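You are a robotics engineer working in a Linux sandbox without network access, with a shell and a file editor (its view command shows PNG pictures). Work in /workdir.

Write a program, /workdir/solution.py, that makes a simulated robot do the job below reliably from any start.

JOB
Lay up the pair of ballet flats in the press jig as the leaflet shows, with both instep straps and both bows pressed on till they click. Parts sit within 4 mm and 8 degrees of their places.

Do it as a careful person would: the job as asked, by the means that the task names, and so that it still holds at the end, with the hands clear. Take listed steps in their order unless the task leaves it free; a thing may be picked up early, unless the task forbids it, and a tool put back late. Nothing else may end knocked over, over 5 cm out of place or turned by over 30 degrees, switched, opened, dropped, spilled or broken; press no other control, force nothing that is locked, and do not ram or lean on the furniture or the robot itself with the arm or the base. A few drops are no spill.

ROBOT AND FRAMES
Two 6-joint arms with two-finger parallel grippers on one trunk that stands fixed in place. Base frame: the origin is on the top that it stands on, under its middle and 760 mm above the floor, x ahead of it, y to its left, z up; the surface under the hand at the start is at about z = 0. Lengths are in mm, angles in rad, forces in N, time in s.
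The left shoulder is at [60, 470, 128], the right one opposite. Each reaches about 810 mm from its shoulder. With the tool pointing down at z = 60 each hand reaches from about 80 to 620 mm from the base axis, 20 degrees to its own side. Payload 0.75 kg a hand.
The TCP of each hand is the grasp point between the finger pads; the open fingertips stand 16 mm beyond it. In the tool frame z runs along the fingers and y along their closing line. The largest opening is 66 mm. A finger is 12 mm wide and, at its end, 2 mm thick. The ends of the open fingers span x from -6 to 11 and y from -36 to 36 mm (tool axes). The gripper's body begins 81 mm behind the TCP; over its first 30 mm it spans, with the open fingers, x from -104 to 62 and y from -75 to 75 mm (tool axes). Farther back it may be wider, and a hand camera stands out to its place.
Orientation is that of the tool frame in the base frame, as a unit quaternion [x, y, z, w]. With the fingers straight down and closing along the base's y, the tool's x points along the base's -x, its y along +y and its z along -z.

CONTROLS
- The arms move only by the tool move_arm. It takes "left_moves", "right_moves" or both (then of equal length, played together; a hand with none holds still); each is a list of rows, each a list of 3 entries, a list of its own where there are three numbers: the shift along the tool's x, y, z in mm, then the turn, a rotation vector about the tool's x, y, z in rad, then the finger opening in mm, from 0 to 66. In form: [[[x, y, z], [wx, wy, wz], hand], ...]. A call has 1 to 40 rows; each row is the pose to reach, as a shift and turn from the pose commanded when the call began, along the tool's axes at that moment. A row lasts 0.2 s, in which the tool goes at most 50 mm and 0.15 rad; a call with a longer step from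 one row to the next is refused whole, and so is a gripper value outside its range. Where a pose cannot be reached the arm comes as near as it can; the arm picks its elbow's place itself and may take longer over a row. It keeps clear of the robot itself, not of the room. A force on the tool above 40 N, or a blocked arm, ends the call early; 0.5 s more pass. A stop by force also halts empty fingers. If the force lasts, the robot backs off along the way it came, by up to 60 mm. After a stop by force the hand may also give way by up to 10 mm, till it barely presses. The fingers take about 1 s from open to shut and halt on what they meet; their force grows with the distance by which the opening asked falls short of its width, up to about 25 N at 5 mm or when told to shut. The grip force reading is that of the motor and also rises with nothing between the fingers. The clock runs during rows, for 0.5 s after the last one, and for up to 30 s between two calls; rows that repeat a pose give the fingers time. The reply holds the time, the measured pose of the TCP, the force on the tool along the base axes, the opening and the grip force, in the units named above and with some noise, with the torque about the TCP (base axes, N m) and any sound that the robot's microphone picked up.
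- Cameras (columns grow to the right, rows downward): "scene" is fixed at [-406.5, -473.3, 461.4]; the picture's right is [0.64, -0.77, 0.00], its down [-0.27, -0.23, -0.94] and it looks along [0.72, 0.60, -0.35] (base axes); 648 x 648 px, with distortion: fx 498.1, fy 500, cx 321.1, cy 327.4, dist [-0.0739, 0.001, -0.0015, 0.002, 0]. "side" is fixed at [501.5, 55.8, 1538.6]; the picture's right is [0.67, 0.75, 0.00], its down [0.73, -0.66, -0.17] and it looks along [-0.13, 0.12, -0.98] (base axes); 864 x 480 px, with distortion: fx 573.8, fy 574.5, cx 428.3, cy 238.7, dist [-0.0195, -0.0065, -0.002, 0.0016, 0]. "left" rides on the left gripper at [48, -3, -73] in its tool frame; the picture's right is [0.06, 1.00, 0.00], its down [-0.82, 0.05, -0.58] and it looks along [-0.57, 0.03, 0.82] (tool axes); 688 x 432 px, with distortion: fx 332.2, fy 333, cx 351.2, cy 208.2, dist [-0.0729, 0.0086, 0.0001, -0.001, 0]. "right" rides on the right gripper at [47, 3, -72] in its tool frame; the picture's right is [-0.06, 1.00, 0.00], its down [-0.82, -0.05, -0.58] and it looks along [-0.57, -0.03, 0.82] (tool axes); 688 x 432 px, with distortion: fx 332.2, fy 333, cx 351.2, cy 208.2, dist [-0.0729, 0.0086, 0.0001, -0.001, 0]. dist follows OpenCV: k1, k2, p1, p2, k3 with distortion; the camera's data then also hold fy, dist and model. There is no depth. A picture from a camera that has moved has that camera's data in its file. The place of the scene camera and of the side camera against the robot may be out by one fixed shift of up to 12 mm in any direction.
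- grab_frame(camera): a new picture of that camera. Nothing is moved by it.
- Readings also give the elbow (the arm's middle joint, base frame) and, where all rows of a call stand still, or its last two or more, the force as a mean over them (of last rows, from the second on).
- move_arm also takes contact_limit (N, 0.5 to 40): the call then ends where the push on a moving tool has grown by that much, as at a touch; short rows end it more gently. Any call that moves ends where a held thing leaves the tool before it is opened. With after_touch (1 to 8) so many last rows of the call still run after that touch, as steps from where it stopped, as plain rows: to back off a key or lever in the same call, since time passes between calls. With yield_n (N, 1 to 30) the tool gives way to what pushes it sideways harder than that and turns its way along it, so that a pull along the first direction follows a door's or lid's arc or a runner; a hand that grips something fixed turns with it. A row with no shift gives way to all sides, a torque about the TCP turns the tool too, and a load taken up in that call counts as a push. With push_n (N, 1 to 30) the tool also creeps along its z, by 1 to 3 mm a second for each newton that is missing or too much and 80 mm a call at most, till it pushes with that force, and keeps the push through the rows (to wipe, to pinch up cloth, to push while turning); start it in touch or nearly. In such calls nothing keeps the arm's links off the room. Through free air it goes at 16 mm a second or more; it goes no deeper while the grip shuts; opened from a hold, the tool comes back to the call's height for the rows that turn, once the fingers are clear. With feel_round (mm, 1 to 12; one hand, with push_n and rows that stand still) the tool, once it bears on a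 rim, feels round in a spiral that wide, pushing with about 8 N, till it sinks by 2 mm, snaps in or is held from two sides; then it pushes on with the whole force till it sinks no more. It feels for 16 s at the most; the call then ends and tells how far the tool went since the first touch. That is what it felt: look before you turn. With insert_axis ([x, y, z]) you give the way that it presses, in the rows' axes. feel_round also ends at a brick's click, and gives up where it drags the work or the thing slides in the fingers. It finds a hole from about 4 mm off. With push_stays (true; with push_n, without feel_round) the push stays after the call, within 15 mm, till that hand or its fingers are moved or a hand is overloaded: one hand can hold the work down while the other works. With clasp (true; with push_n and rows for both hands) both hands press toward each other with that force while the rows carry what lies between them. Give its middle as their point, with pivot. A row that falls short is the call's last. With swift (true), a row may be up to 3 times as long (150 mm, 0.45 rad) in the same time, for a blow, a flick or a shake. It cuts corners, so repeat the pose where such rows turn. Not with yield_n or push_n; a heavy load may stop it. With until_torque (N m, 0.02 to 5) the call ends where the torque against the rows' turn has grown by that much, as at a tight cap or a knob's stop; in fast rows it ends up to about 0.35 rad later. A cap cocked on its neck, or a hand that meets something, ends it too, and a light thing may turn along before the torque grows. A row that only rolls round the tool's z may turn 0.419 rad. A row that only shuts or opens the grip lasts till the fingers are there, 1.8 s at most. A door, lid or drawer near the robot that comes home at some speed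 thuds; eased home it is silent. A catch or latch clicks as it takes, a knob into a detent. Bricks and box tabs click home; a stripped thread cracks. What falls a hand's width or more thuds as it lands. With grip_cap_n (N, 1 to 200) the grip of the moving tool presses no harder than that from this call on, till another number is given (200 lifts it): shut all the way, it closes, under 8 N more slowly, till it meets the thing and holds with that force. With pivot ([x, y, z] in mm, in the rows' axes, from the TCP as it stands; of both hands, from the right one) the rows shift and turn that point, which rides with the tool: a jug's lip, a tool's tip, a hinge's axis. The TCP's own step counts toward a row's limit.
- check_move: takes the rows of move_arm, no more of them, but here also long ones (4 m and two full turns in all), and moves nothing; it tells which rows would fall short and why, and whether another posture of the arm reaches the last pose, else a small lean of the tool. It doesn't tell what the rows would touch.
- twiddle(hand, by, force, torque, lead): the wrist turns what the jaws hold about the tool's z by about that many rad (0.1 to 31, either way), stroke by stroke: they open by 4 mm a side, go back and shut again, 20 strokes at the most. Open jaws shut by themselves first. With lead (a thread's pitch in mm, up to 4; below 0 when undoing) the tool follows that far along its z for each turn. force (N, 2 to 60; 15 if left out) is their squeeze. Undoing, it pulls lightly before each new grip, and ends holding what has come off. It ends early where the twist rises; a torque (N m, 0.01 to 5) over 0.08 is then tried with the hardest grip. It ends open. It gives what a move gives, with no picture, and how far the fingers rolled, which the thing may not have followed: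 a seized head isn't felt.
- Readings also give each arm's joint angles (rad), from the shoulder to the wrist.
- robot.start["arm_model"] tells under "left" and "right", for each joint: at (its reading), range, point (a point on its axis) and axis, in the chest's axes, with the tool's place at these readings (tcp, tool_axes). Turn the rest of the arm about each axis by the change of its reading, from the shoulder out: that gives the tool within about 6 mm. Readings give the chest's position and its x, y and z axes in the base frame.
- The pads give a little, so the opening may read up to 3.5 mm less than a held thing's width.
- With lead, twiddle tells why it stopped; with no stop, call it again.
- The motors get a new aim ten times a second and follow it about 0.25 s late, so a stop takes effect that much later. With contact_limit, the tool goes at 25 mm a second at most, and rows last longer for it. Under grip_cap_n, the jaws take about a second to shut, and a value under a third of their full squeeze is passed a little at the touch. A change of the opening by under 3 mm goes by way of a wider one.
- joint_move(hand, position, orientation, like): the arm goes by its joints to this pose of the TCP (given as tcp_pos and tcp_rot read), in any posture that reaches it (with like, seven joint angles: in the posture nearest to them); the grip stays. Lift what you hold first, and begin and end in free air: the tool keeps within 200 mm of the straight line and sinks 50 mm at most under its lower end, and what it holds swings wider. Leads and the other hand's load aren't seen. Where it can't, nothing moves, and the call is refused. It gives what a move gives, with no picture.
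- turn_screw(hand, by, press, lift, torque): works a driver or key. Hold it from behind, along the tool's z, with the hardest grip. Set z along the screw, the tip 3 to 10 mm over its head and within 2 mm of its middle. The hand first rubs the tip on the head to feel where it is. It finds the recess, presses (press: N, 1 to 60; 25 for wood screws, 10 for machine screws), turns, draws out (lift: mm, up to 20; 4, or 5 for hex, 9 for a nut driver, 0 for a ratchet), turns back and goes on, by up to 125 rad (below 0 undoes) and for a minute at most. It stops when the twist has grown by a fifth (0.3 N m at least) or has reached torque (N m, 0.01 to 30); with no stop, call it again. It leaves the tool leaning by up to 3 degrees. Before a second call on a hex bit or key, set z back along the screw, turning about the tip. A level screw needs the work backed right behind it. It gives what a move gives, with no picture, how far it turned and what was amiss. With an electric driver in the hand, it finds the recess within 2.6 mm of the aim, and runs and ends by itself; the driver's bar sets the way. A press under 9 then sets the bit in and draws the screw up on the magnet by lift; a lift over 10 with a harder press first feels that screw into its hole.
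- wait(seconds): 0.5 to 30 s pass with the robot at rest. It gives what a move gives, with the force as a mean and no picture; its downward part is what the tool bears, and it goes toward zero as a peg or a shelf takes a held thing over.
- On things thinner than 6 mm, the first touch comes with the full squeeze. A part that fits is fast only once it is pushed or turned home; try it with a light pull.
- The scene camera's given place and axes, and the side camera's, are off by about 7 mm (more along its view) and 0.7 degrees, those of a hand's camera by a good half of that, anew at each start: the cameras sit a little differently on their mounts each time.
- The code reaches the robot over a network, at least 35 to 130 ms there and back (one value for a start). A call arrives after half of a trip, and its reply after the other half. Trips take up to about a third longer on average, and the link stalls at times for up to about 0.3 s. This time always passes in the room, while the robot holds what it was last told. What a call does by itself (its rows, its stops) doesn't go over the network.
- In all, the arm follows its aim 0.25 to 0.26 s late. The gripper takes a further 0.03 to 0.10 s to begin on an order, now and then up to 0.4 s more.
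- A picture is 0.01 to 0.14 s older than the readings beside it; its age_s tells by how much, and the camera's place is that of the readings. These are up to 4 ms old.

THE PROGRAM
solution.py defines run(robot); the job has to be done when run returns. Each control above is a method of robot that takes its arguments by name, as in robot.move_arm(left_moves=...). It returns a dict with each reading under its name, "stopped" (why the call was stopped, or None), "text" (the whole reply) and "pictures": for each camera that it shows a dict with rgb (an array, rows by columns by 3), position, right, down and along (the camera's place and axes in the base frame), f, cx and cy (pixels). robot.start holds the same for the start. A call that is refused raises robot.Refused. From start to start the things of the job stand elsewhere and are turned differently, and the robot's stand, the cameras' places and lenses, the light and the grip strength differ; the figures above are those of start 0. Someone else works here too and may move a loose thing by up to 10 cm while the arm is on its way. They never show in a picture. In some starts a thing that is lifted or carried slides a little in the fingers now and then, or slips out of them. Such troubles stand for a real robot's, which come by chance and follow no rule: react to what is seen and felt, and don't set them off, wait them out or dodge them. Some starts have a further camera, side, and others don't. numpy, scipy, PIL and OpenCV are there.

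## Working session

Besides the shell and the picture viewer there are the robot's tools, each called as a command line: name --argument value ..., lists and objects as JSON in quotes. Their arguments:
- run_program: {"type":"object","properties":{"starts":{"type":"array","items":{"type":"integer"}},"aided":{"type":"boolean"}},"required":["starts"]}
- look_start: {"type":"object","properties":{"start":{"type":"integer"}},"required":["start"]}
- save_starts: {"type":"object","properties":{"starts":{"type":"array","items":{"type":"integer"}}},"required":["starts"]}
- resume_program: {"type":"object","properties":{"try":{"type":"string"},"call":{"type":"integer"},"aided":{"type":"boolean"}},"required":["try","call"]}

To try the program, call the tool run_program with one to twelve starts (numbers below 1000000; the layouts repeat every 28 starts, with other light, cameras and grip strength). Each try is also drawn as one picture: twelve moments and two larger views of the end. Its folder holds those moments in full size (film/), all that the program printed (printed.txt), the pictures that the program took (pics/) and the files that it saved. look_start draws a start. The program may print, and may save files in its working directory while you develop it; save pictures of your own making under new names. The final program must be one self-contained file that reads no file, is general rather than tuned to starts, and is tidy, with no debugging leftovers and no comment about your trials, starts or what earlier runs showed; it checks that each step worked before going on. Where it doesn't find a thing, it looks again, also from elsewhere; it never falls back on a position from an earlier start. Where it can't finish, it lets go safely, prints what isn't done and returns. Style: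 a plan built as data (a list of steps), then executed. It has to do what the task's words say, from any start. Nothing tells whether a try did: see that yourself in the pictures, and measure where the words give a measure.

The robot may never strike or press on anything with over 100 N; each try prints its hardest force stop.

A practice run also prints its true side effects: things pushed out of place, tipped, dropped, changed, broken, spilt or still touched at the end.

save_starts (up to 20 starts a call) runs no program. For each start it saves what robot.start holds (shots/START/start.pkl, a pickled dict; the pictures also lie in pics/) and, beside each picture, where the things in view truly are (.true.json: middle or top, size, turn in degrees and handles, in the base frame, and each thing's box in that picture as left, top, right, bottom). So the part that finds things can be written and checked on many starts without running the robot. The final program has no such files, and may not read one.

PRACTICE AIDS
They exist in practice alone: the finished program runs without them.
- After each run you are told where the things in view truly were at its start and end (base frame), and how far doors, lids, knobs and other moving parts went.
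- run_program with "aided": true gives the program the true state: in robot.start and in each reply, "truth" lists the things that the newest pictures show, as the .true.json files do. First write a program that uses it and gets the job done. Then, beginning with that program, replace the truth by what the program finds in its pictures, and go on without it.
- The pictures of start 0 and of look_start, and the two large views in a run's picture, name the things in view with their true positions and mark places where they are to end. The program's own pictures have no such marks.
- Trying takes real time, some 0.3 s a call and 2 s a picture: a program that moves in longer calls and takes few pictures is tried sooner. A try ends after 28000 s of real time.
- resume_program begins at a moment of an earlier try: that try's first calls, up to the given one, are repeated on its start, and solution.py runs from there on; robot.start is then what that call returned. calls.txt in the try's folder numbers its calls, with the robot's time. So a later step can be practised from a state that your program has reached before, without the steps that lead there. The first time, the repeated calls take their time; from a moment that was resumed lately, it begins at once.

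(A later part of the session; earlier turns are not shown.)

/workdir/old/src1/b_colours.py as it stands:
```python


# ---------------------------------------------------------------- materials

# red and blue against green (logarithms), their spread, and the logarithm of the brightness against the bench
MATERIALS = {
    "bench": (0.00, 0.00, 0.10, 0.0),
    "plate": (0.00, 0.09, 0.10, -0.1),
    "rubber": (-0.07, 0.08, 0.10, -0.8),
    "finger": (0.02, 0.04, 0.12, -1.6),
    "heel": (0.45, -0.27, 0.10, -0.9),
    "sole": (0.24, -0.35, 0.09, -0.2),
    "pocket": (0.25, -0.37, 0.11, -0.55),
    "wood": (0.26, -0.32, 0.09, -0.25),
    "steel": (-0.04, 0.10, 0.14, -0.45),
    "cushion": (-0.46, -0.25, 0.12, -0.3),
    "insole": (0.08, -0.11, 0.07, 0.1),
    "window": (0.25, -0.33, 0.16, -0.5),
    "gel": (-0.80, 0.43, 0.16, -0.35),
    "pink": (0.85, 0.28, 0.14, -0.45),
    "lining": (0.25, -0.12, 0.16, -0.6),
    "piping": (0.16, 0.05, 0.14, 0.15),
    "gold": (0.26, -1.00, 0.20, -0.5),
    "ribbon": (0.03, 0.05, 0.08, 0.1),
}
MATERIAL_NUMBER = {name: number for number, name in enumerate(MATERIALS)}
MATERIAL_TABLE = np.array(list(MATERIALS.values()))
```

View /workdir/v/a.png

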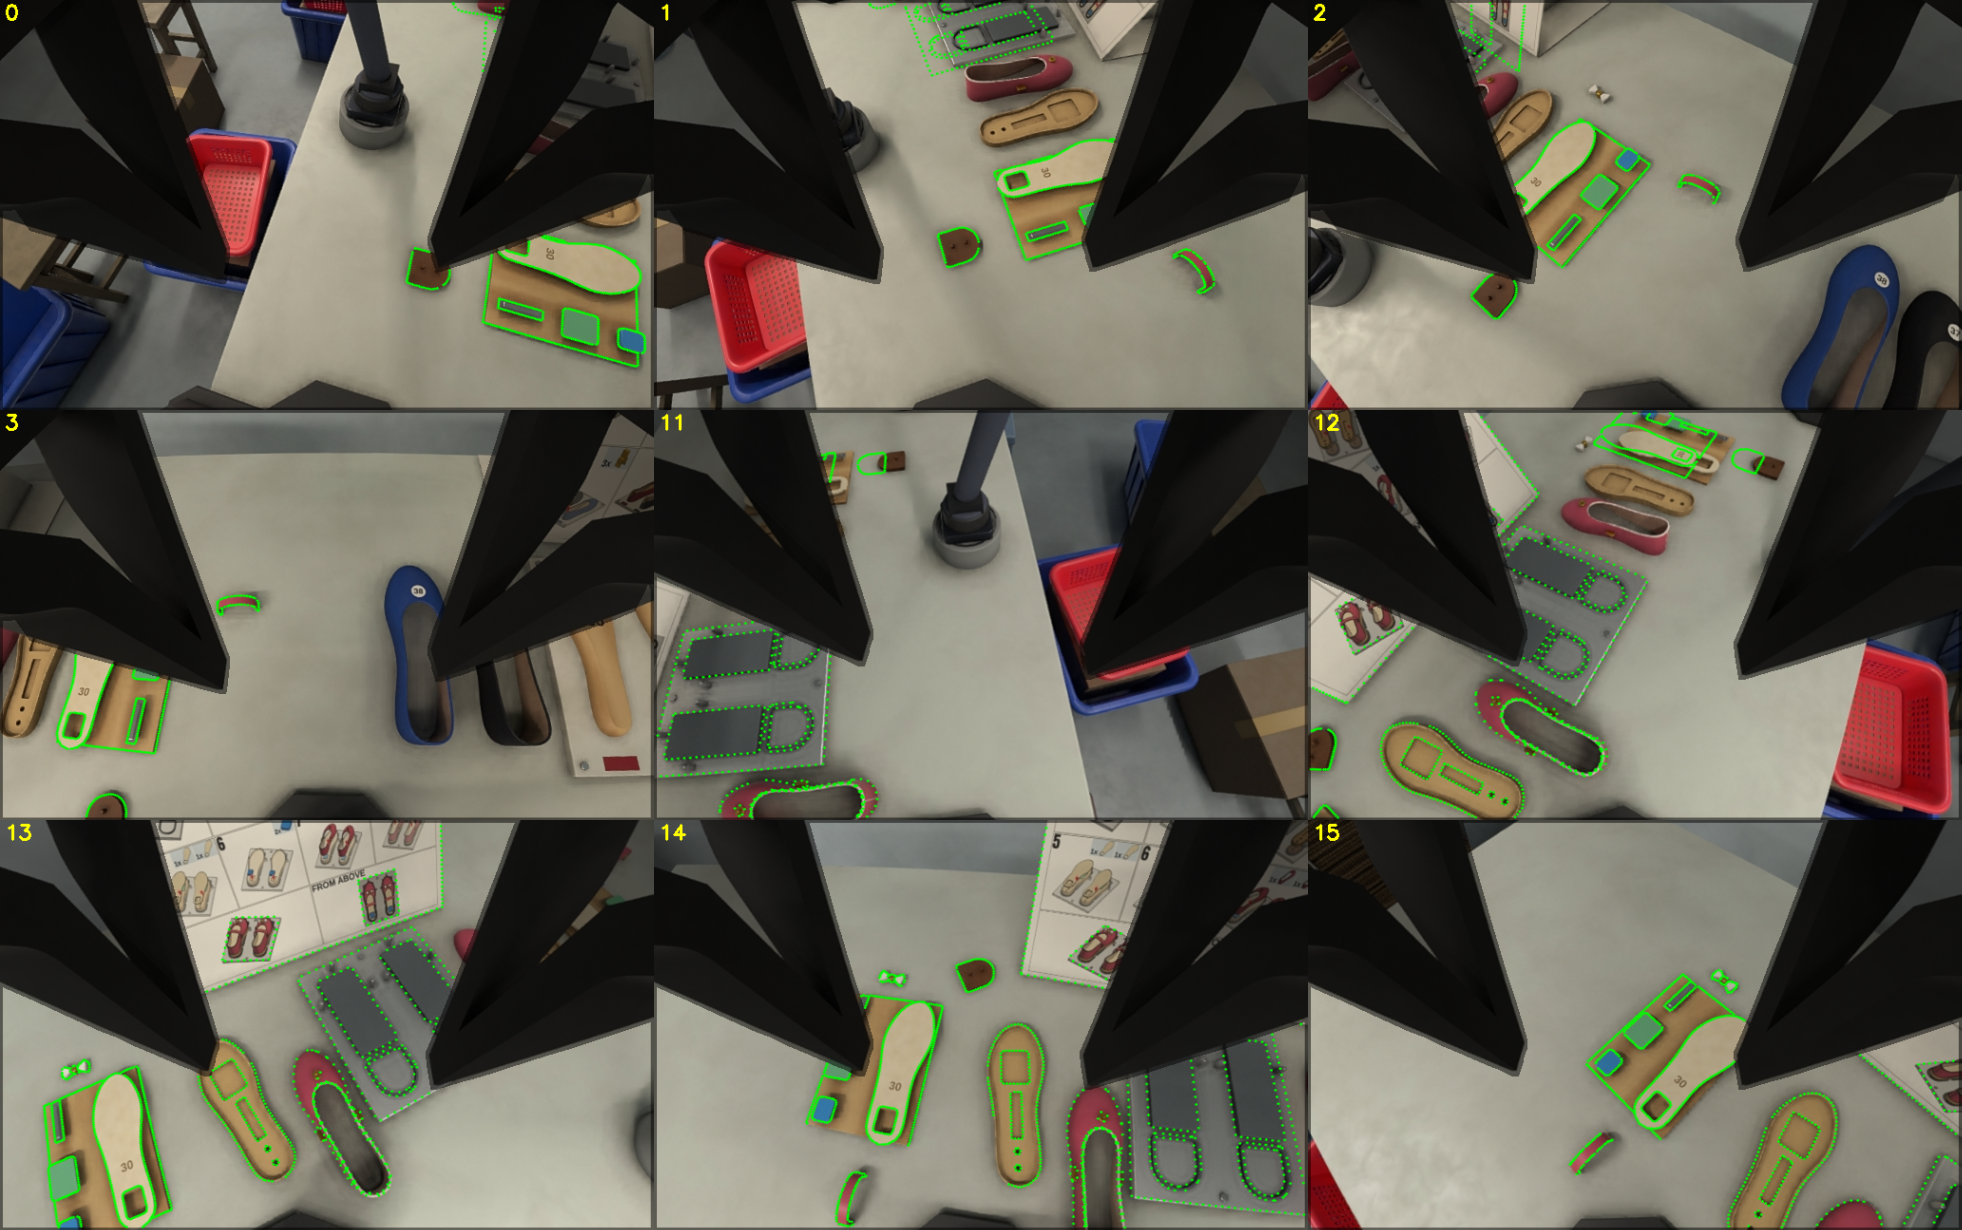

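```bash
cd /workdir; ls; wc -l src/*; cat lib.py; cat src/a_geom.py src/b_colours.py src/c_mesh.py
```

```text
_all.py
a.txt
an1.py
an2.py
cal.py
cal2.py
cal27.pkl
cal3.py
devlib.py
dv.py
exp1.py
exp2.py
exp_common.py
f1.py
f2.py
fing.py
fit1.pkl
fit2.pkl
fitdev.py
kin0.py
lib.py
old
ortho.py
p.prof
pics
pm.py
rect.py
runs
sheet.py
shots
solution.py
src
start0
stats.pkl
t.py
t1.py
t2.py
t3.py
t4.py
t5.py
t6.py
v
   81 src/a_geom.py
   29 src/b_colours.py
   84 src/c_mesh.py
  112 src/c_parts.py
   63 src/d_kinematics.py
  268 src/e_picture.py
  139 src/f_world.py
   95 src/g_sight.py
  202 src/h_finding.py
 1073 total
import glob,pickle,sys,time,os
_src=''.join(open(f).read() for f in sorted(glob.glob('/workdir/src/*.py')))
exec(compile(_src,'/workdir/_all.py','exec'))
open('/workdir/_all.py','w').write(_src)
np.set_printoptions(precision=2,suppress=True,linewidth=200)
from sheet import sheet
import collections
import contextlib
import functools

import cv2
import numpy as np
from scipy.interpolate import CubicSpline
from scipy.ndimage import gaussian_filter1d, maximum_filter1d
from scipy.spatial.transform import Rotation


# ---------------------------------------------------------------- poses (4 x 4, mm)

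def pose(position=(0, 0, 0), rotation=None):
    T = np.eye(4)
    T[:3, 3] = position
    if rotation is not None:
        T[:3, :3] = rotation
    return T


def rot_y(a):
    c, s = np.cos(a), np.sin(a)
    return np.array([[c, 0, s], [0, 1, 0], [-s, 0, c]])


def rot_z(a):
    c, s = np.cos(a), np.sin(a)
    return np.array([[c, -s, 0], [s, c, 0], [0, 0, 1]])


def flat(x, y, z=0.0, yaw=0.0):
    return pose((x, y, z), rot_z(yaw))


def inv(T):
    return pose(-T[:3, :3].T @ T[:3, 3], T[:3, :3].T)


def carry(T, points):
    return np.asarray(points, float) @ T[:3, :3].T + T[:3, 3]


def step_pose(step):
    """The pose that a shift and a rotation vector stand for."""
    return pose(step[:3], cv2.Rodrigues(np.array(step[3:6], float))[0])


def pose_step(T):
    return np.r_[T[:3, 3], Rotation.from_matrix(T[:3, :3]).as_rotvec()]


def skew(v):
    return np.array([[0, -v[2], v[1]], [v[2], 0, -v[0]], [-v[1], v[0], 0]])


def adjoint(T):
    """Rewrites a small step in the frame T as a step in T's parent frame."""
    R = T[:3, :3]
    return np.block([[R, skew(T[:3, 3]) @ R], [np.zeros((3, 3)), R]])


def heading(T):
    return np.arctan2(T[1, 0], T[0, 0])


def lean(T):
    return np.arccos(np.clip(T[2, 2], -1, 1))


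def gap(A, B):
    """How far apart two poses lie in plan."""
    return np.linalg.norm(A[:2, 3] - B[:2, 3])


def wrap(a):
    return (a + np.pi) % (2 * np.pi) - np.pi


def unit(v):
    return v / np.maximum(np.linalg.norm(v, axis=-1, keepdims=True), 1e-9)


# ---------------------------------------------------------------- materials

# Red and blue against green with their spread, and the brightness against the bench with its spread; all logarithms.
MATERIALS = {
    "bench": (0.00, 0.00, 0.10, 0.00, 0.40),
    "plate": (-0.01, 0.05, 0.10, -0.20, 0.30),
    "rubber": (-0.06, 0.08, 0.10, -0.60, 0.20),
    "finger": (0.02, 0.04, 0.12, -1.60, 0.40),
    "paper": (0.03, 0.01, 0.10, 0.15, 0.30),
    "print": (0.02, 0.02, 0.14, -0.30, 0.30),
    "heel": (0.38, -0.27, 0.11, -0.90, 0.35),
    "sole": (0.20, -0.31, 0.09, -0.20, 0.40),
    "pocket": (0.21, -0.32, 0.11, -0.55, 0.40),
    "wood": (0.22, -0.30, 0.09, -0.30, 0.40),
    "steel": (-0.03, 0.05, 0.13, -0.50, 0.25),
    "cushion": (-0.45, -0.22, 0.12, -0.25, 0.40),
    "insole": (0.075, -0.10, 0.07, 0.12, 0.30),
    "window": (0.22, -0.29, 0.16, -0.50, 0.40),
    "gel": (-0.73, 0.41, 0.18, -0.30, 0.40),
    "pink": (0.74, 0.20, 0.16, -0.55, 0.55),
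    "lining": (0.21, -0.12, 0.16, -0.80, 0.40),
    "piping": (0.16, 0.03, 0.14, 0.15, 0.30),
    "gold": (0.26, -0.80, 0.22, -0.65, 0.60),
    "ribbon": (0.02, 0.01, 0.08, 0.15, 0.15),
}
MATERIAL_NUMBER = {name: number for number, name in enumerate(MATERIALS)}
MATERIAL_TABLE = np.array(list(MATERIALS.values()))


# ---------------------------------------------------------------- meshes

class Mesh:
    """Triangles of one material (and another on their backs), with the edges between them."""

    def __init__(self, points, faces, material, back=None, marks=True):
        self.points, self.faces = np.asarray(points, float), np.asarray(faces)
        self.material, self.back, self.marks = material, back or material, marks
        shared = {}
        for index, (a, b, c) in enumerate(self.faces):
            for i, j, third in ((a, b, c), (b, c, a), (c, a, b)):
                shared.setdefault((min(i, j), max(i, j)), []).append((index, third))
        self.edges = np.array(list(shared))
        self.edge_faces = np.array([[s[0][0], s[-1][0]] for s in shared.values()])
        self.edge_third = np.array([s[0][1] for s in shared.values()])


def ring(outline, z):
    return np.c_[outline, np.broadcast_to(z, len(outline))]


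def loft(rings, material, caps=(True, True), **options):
    """The surface through a row of closed rings that run anticlockwise, from the bottom up."""
    n, points, faces = len(rings[0]), list(np.vstack(rings)), []
    for k in range(len(rings) - 1):
        for i in range(n):
            a, b = k * n + i, k * n + (i + 1) % n
            faces += [(a, b, b + n), (a, b + n, a + n)]
    for wanted, k, order in zip(caps, (0, len(rings) - 1), (-1, 1)):
        if wanted:
            points.append(rings[k].mean(0))
            faces += [(k * n + i, k * n + (i + 1) % n, len(points) - 1)[::order] for i in range(n)]
    return Mesh(points, faces, material, **options)


def grown(outline, by):
    along = unit(unit(np.roll(outline, -1, 0) - outline) + unit(outline - np.roll(outline, 1, 0)))
    return outline + by * np.c_[along[:, 1], -along[:, 0]]


def slab(outline, bottom, top, material, bevel=0.0, **options):
    rings = [ring(outline, bottom), ring(outline, top - bevel)]
    if bevel:
        rings.append(ring(grown(outline, -bevel), top))
    return loft(rings, material, **options)


def patch(outline, z, material):
    """A flat patch that stands for the shaded mouth of a pocket or hole."""
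    return loft([ring(outline, z + 0.05)], material, caps=(False, True))


def rounded(length, width, radius, x=0.0, y=0.0, steps=3):
    corners = []
    for k, (sx, sy) in enumerate(((1, 1), (-1, 1), (-1, -1), (1, -1))):
        a = (k + np.linspace(0, 1, steps)) * np.pi / 2
        corners.append(np.c_[x + sx * (length / 2 - radius) + radius * np.cos(a),
                             y + sy * (width / 2 - radius) + radius * np.sin(a)])
    return np.vstack(corners)


def circle(radius, x=0.0, y=0.0, steps=12):
    a = np.arange(steps) * 2 * np.pi / steps
    return np.c_[x + radius * np.cos(a), y + radius * np.sin(a)]


def d_shape(length, width, radius, x=0.0, y=0.0):
    """A heel's outline: square in front, half round behind."""
    a = np.linspace(np.pi / 2, 3 * np.pi / 2, 17)
    back = np.c_[x - length / 2 + width / 2 * (1 + np.cos(a)), y + width / 2 * np.sin(a)]
    box = rounded(length, width, radius, x, y, 4)
    return np.vstack([box[:4], back, box[-4:]])


def smooth(knots, between=2):
    knots = np.asarray(knots, float)
    curve = CubicSpline(np.arange(len(knots) + 1), np.vstack([knots, knots[:1]]), bc_type="periodic")
    return curve(np.arange(len(knots) * between) / between)


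def mirrored(mesh):
    return Mesh(mesh.points * [1, -1, 1], mesh.faces[:, ::-1], mesh.material, mesh.back, mesh.marks)
```

```bash
cd /workdir; cat src/c_parts.py src/d_kinematics.py
```

```text
# ---------------------------------------------------------------- the things of the job
# Each in its own frame: x towards the toe, y to the left, z up from its underside; handed ones for the left foot.

LAST = [(94.9, -7.5), (93.5, 2.5), (85.0, 14.1), (70.6, 23.2), (55.4, 28.6), (38.1, 31.2), (19.8, 29.8), (-5.1, 25.3),
        (-40.0, 22.7), (-69.9, 22.1), (-86.4, 17.4), (-95.7, 0.0), (-86.4, -17.4), (-69.9, -21.9), (-40.0, -20.4),
        (-14.9, -19.9), (5.2, -23.4), (25.2, -29.1), (46.0, -32.3), (63.5, -29.7), (79.2, -24.6), (90.9, -16.0)]
UPPER_BULGE = [(94.6, -7.4, 21.2), (92.6, 2.1, 22.1), (83.8, 12.7, 23.5), (69.5, 21.0, 24.8), (54.7, 25.9, 25.9),
               (38.0, 28.9, 26.2), (20.1, 27.5, 25.2), (-4.9, 23.3, 24.1), (-39.9, 21.4, 24.5), (-69.8, 21.6, 26.7),
               (-86.4, 17.4, 28.2), (-95.6, 0.0, 28.5), (-86.4, -17.3, 28.0), (-69.9, -21.5, 26.0), (-40.0, -20.2, 23.3),
               (-14.9, -20.1, 22.3), (5.2, -23.6, 22.6), (25.2, -28.9, 23.1), (46.1, -31.8, 23.0), (63.4, -29.4, 22.6),
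               (79.2, -24.5, 21.8), (90.9, -16.0, 21.1)]
TOPLINE = [(38.5, -1.0, 28.4), (37.7, 3.9, 28.4), (34.1, 9.9, 28.0), (27.8, 14.7, 27.3), (20.2, 17.6, 27.0),
           (10.0, 19.5, 27.4), (-4.0, 20.0, 28.6), (-20.0, 19.4, 30.4), (-45.0, 19.1, 33.9), (-70.9, 19.1, 39.5),
           (-86.6, 15.7, 43.0), (-95.1, 0.0, 44.1), (-86.3, -15.4, 43.3), (-70.9, -19.4, 39.7), (-45.0, -18.4, 34.3),
           (-25.0, -17.4, 31.3), (-7.9, -17.8, 29.9), (6.0, -18.9, 29.1), (18.0, -19.1, 28.5), (27.7, -16.6, 28.4),
           (34.1, -12.0, 28.4), (37.8, -5.9, 28.3)]
LEAFLET_LEAN = 0.53
LEAFLET_SHOES = [(-128, 48), (-108, 78), (-118, 68), (-94, 37), (-74, 68), (-84, 57), (85, 73), (116, 73), (44, 160), (69, 152)]
INSOLE_ON_TRAY = np.array([-5.0, -37.0])
NEST = np.array([-3.4, 52.0])
PLATE_TOP, PAD_TOP, SOLE_FLOOR, TRAY_TOP, PEDESTAL_TOP = 10.3, 17.4, 6.6, 5.1, 15.0


def jig_meshes():
    meshes = [slab(rounded(226.9, 197.9, 1, -1.5, steps=2), 0, PLATE_TOP, "plate", 0.8)]
    for y in (NEST[1], -NEST[1]):
        inner = d_shape(51.7, 47.9, 4.1, NEST[0] - 70, y)
        outer = grown(inner, 4.4)
        rim = [ring(outer, PLATE_TOP), ring(outer, 13.7), ring(inner, 13.7), ring(inner, PLATE_TOP)]
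        meshes += [slab(rounded(124.6, 55.7, 1.5, 25.7, y, 2), PLATE_TOP, PAD_TOP, "rubber", 0.8),
                   loft(rim, "rubber", caps=(False, False))]
    return meshes


def sole_meshes():
    last = smooth(LAST)
    cup = [ring(grown(last, by), z) for by, z in ((3.2, 0), (3.67, 2), (3.67, 12.4), (1.2, 12.4), (1.2, SOLE_FLOOR))]
    pockets = [circle(3.5, -79), circle(3.5, -61), rounded(55.8, 13.5, 1, -18.9, -0.3, 2), rounded(43.9, 36, 3.8, 41.1, -0.4)]
    return [loft(cup, "sole")] + [patch(outline, SOLE_FLOOR, "pocket") for outline in pockets]


def upper_meshes():
    foot, bulge, top = smooth(ring(grown(np.array(LAST), -0.35), 0)), smooth(UPPER_BULGE), smooth(TOPLINE)
    skin = [(1 - s) ** 2 * foot + 2 * s * (1 - s) * bulge + s * s * top for s in np.linspace(0, 1, 5)]
    piping = [ring(grown(top[:, :2], np.cos(a)), top[:, 2] + np.sin(a)) for a in (np.arange(6) * 0.4 - 0.5) * np.pi]
    return [loft(skin, "pink", caps=(False, False), back="lining"), loft(piping, "piping", caps=(False, False)),
            slab(circle(5.3, 50.9, -2.2), 28.4, 31.4, "gold")] + [
        slab(rounded(13.5, 7, 0.5, -12, y, 2), 15.4, 18.3, "gold") for y in (26.5, -23.1)]


def strap_meshes():
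    a = np.linspace(0, np.pi, 15)
    outer = np.vstack([[27.4, 0], np.c_[27.4 * np.cos(a), 10.4 + 19 * np.sin(a)], [-27.4, 0]])
    inner = outer + 2.5 * unit(np.gradient(outer, axis=0))[:, ::-1] * [-1, 1]
    band = [np.array([[5.9, *i], [5.9, *o], [-5.9, *o], [-5.9, *i]]) for o, i in zip(outer, inner)]
    return [loft(band, "pink")]


def bow_meshes():
    sections = []
    for y, x, low, high in ((5.65, 3.46, 0.0, 8.3), (15.65, 8.24, 0.0, 9.25), (18.13, 5.31, 0.9, 7.1)):
        corners = ((x, high - 1.5), (x, low + 1), (x - 1, low), (1 - x, low), (-x, low + 1), (-x, high - 1.5),
                   (1.5 - x, high), (x - 1.5, high))
        sections.append(np.array([(a, y, z) for a, z in corners]))
    wing = loft(sections, "ribbon")
    knot = [ring(circle(size) * [5.0, 6.2], z) for size, z in ((0.7, 0), (1, 1.9), (1, 7.5), (0.7, 9.4))]
    return [wing, mirrored(wing), loft(knot, "gold")]


def on_leaflet(points):
    """Points of the sheet, given to the right of its middle and up from its foot, in the easel's frame."""
    right, up = np.asarray(points, float).T
    return np.c_[up * np.sin(LEAFLET_LEAN), -right, up * np.cos(LEAFLET_LEAN)]


def leaflet_meshes():
    def sheet(corners, material, forward):
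        return Mesh(on_leaflet(corners) - [forward, 0, 0], [(0, 1, 2), (0, 2, 3)], material)

    return [sheet([(-210, 6), (210, 6), (210, 303), (-210, 303)], "paper", 0),
            sheet([(70.5, 18), (130.5, 18), (130.5, 86), (70.5, 86)], "print", 0.1),
            sheet([(-150, 41), (-87, 19), (-52, 73), (-115, 93)], "print", 0.1)]


BUILDERS = {
    "jig": jig_meshes,
    "leaflet": leaflet_meshes,
    "tray": lambda: [slab(rounded(189.4, 134.7, 0.5, steps=2), 0, TRAY_TOP, "wood")],
    "heel": lambda: [slab(d_shape(49.6, 45.6, 2.9), 0, 7.7, "heel", 0.4)],
    "sole": sole_meshes,
    "shank": lambda: [slab(rounded(54, 11.4, 0.5, steps=2), 0, 0.8, "steel")],
    "cushion": lambda: [slab(rounded(41.9, 33.6, 3.9, steps=4), 0, 3.4, "cushion", 0.5)],
    "insole": lambda: [slab(smooth(LAST), 0, 2.7, "insole"), patch(rounded(30.5, 24.7, 4.3, -67.4), 2.7, "window")],
    "gel": lambda: [slab(rounded(28.9, 23.1, 5, steps=4), 0, 5.7, "gel", 0.9)],
    "upper": upper_meshes,
    "strap": strap_meshes,
    "bow": bow_meshes,
}
HANDED = ("sole", "insole", "upper")
SAME_TURNED_ROUND = ("tray", "shank", "cushion", "gel", "strap", "bow")


@functools.lru_cache(None)
def meshes_of(kind, side=1):
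    return BUILDERS[kind]() if side > 0 else [mirrored(mesh) for mesh in meshes_of(kind)]


@functools.lru_cache(None)
def points_of(kind, side=1):
    return np.vstack([mesh.points for mesh in meshes_of(kind, side)])


# ---------------------------------------------------------------- the arms' geometry

HANDS = ("left", "right")
SIDE = {"left": 1, "right": -1}
UPPER_ARM = np.array([59.55, 0.0, 300.0])
FOREARM, WRIST_TO_TCP = 300.0, 199.75
JOINT_LOW = np.array([-3.0, -1.75, 0.42, -2.9, 0.3, -2.98])
JOINT_HIGH = np.array([3.0, 1.17, 3.0, 2.9, 2.17, 2.98])
TOOL_DOWN = np.diag([-1.0, 1.0, -1.0])


def shoulder(hand):
    return np.array([60.0, 470.0 * SIDE[hand], 128.0])


def linkage(hand, q):
    """The tool's pose, and a point on each joint's axis with that axis."""
    sign = -SIDE[hand]
    waist = rot_z(sign * q[0])
    upper = waist @ rot_y(q[1])
    fore = upper @ rot_y(q[2])
    rolled = fore @ rot_z(sign * q[3])
    bent = rolled @ rot_y(q[4])
    base = shoulder(hand)
    elbow = base + upper @ UPPER_ARM
    wrist = elbow + fore[:, 2] * FOREARM
    axes = np.array([sign * waist[:, 2], waist[:, 1], waist[:, 1], sign * fore[:, 2], rolled[:, 1], sign * bent[:, 2]])
    tool = pose(wrist + bent[:, 2] * WRIST_TO_TCP, bent @ rot_z(sign * q[5]))
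    return tool, np.array([base, base, elbow, wrist, wrist, wrist]), axes


def forward(hand, q):
    return linkage(hand, q)[0]


def jacobian(hand, q):
    """The tool's step, in its own frame, for a turn of each joint."""
    tool, points, axes = linkage(hand, q)
    R = tool[:3, :3]
    return np.vstack([(np.cross(axes, tool[:3, 3] - points) @ R).T, (axes @ R).T])


def inverse(hand, T):
    """The joint angles, elbow up, for a pose of the tool; None where it lies too far."""
    sign = -SIDE[hand]
    wrist = T[:3, 3] - T[:3, 2] * WRIST_TO_TCP - shoulder(hand)
    bearing, out = np.arctan2(wrist[1], wrist[0]), np.hypot(wrist[0], wrist[1])
    length, crank = np.linalg.norm(UPPER_ARM), np.arctan2(UPPER_ARM[0], UPPER_ARM[2])
    cosine = (wrist @ wrist - length ** 2 - FOREARM ** 2) / (2 * length * FOREARM)
    if abs(cosine) > 1:
        return None
    bend = np.arccos(cosine)
    lift = np.arctan2(out, wrist[2]) - np.arctan2(FOREARM * np.sin(bend), length + FOREARM * cosine) - crank
    M = (rot_z(bearing) @ rot_y(lift + bend + crank)).T @ T[:3, :3]
    return np.array([sign * bearing, lift, bend + crank, sign * np.arctan2(M[1, 2], M[0, 2]),
                     np.arccos(np.clip(M[2, 2], -1, 1)), sign * np.arctan2(M[2, 1], -M[2, 0])])


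def joint_room(q):
    """The least angle by which the joints stay inside their ranges."""
    return -1.0 if q is None else min((q - JOINT_LOW).min(), (JOINT_HIGH - q).min())
```

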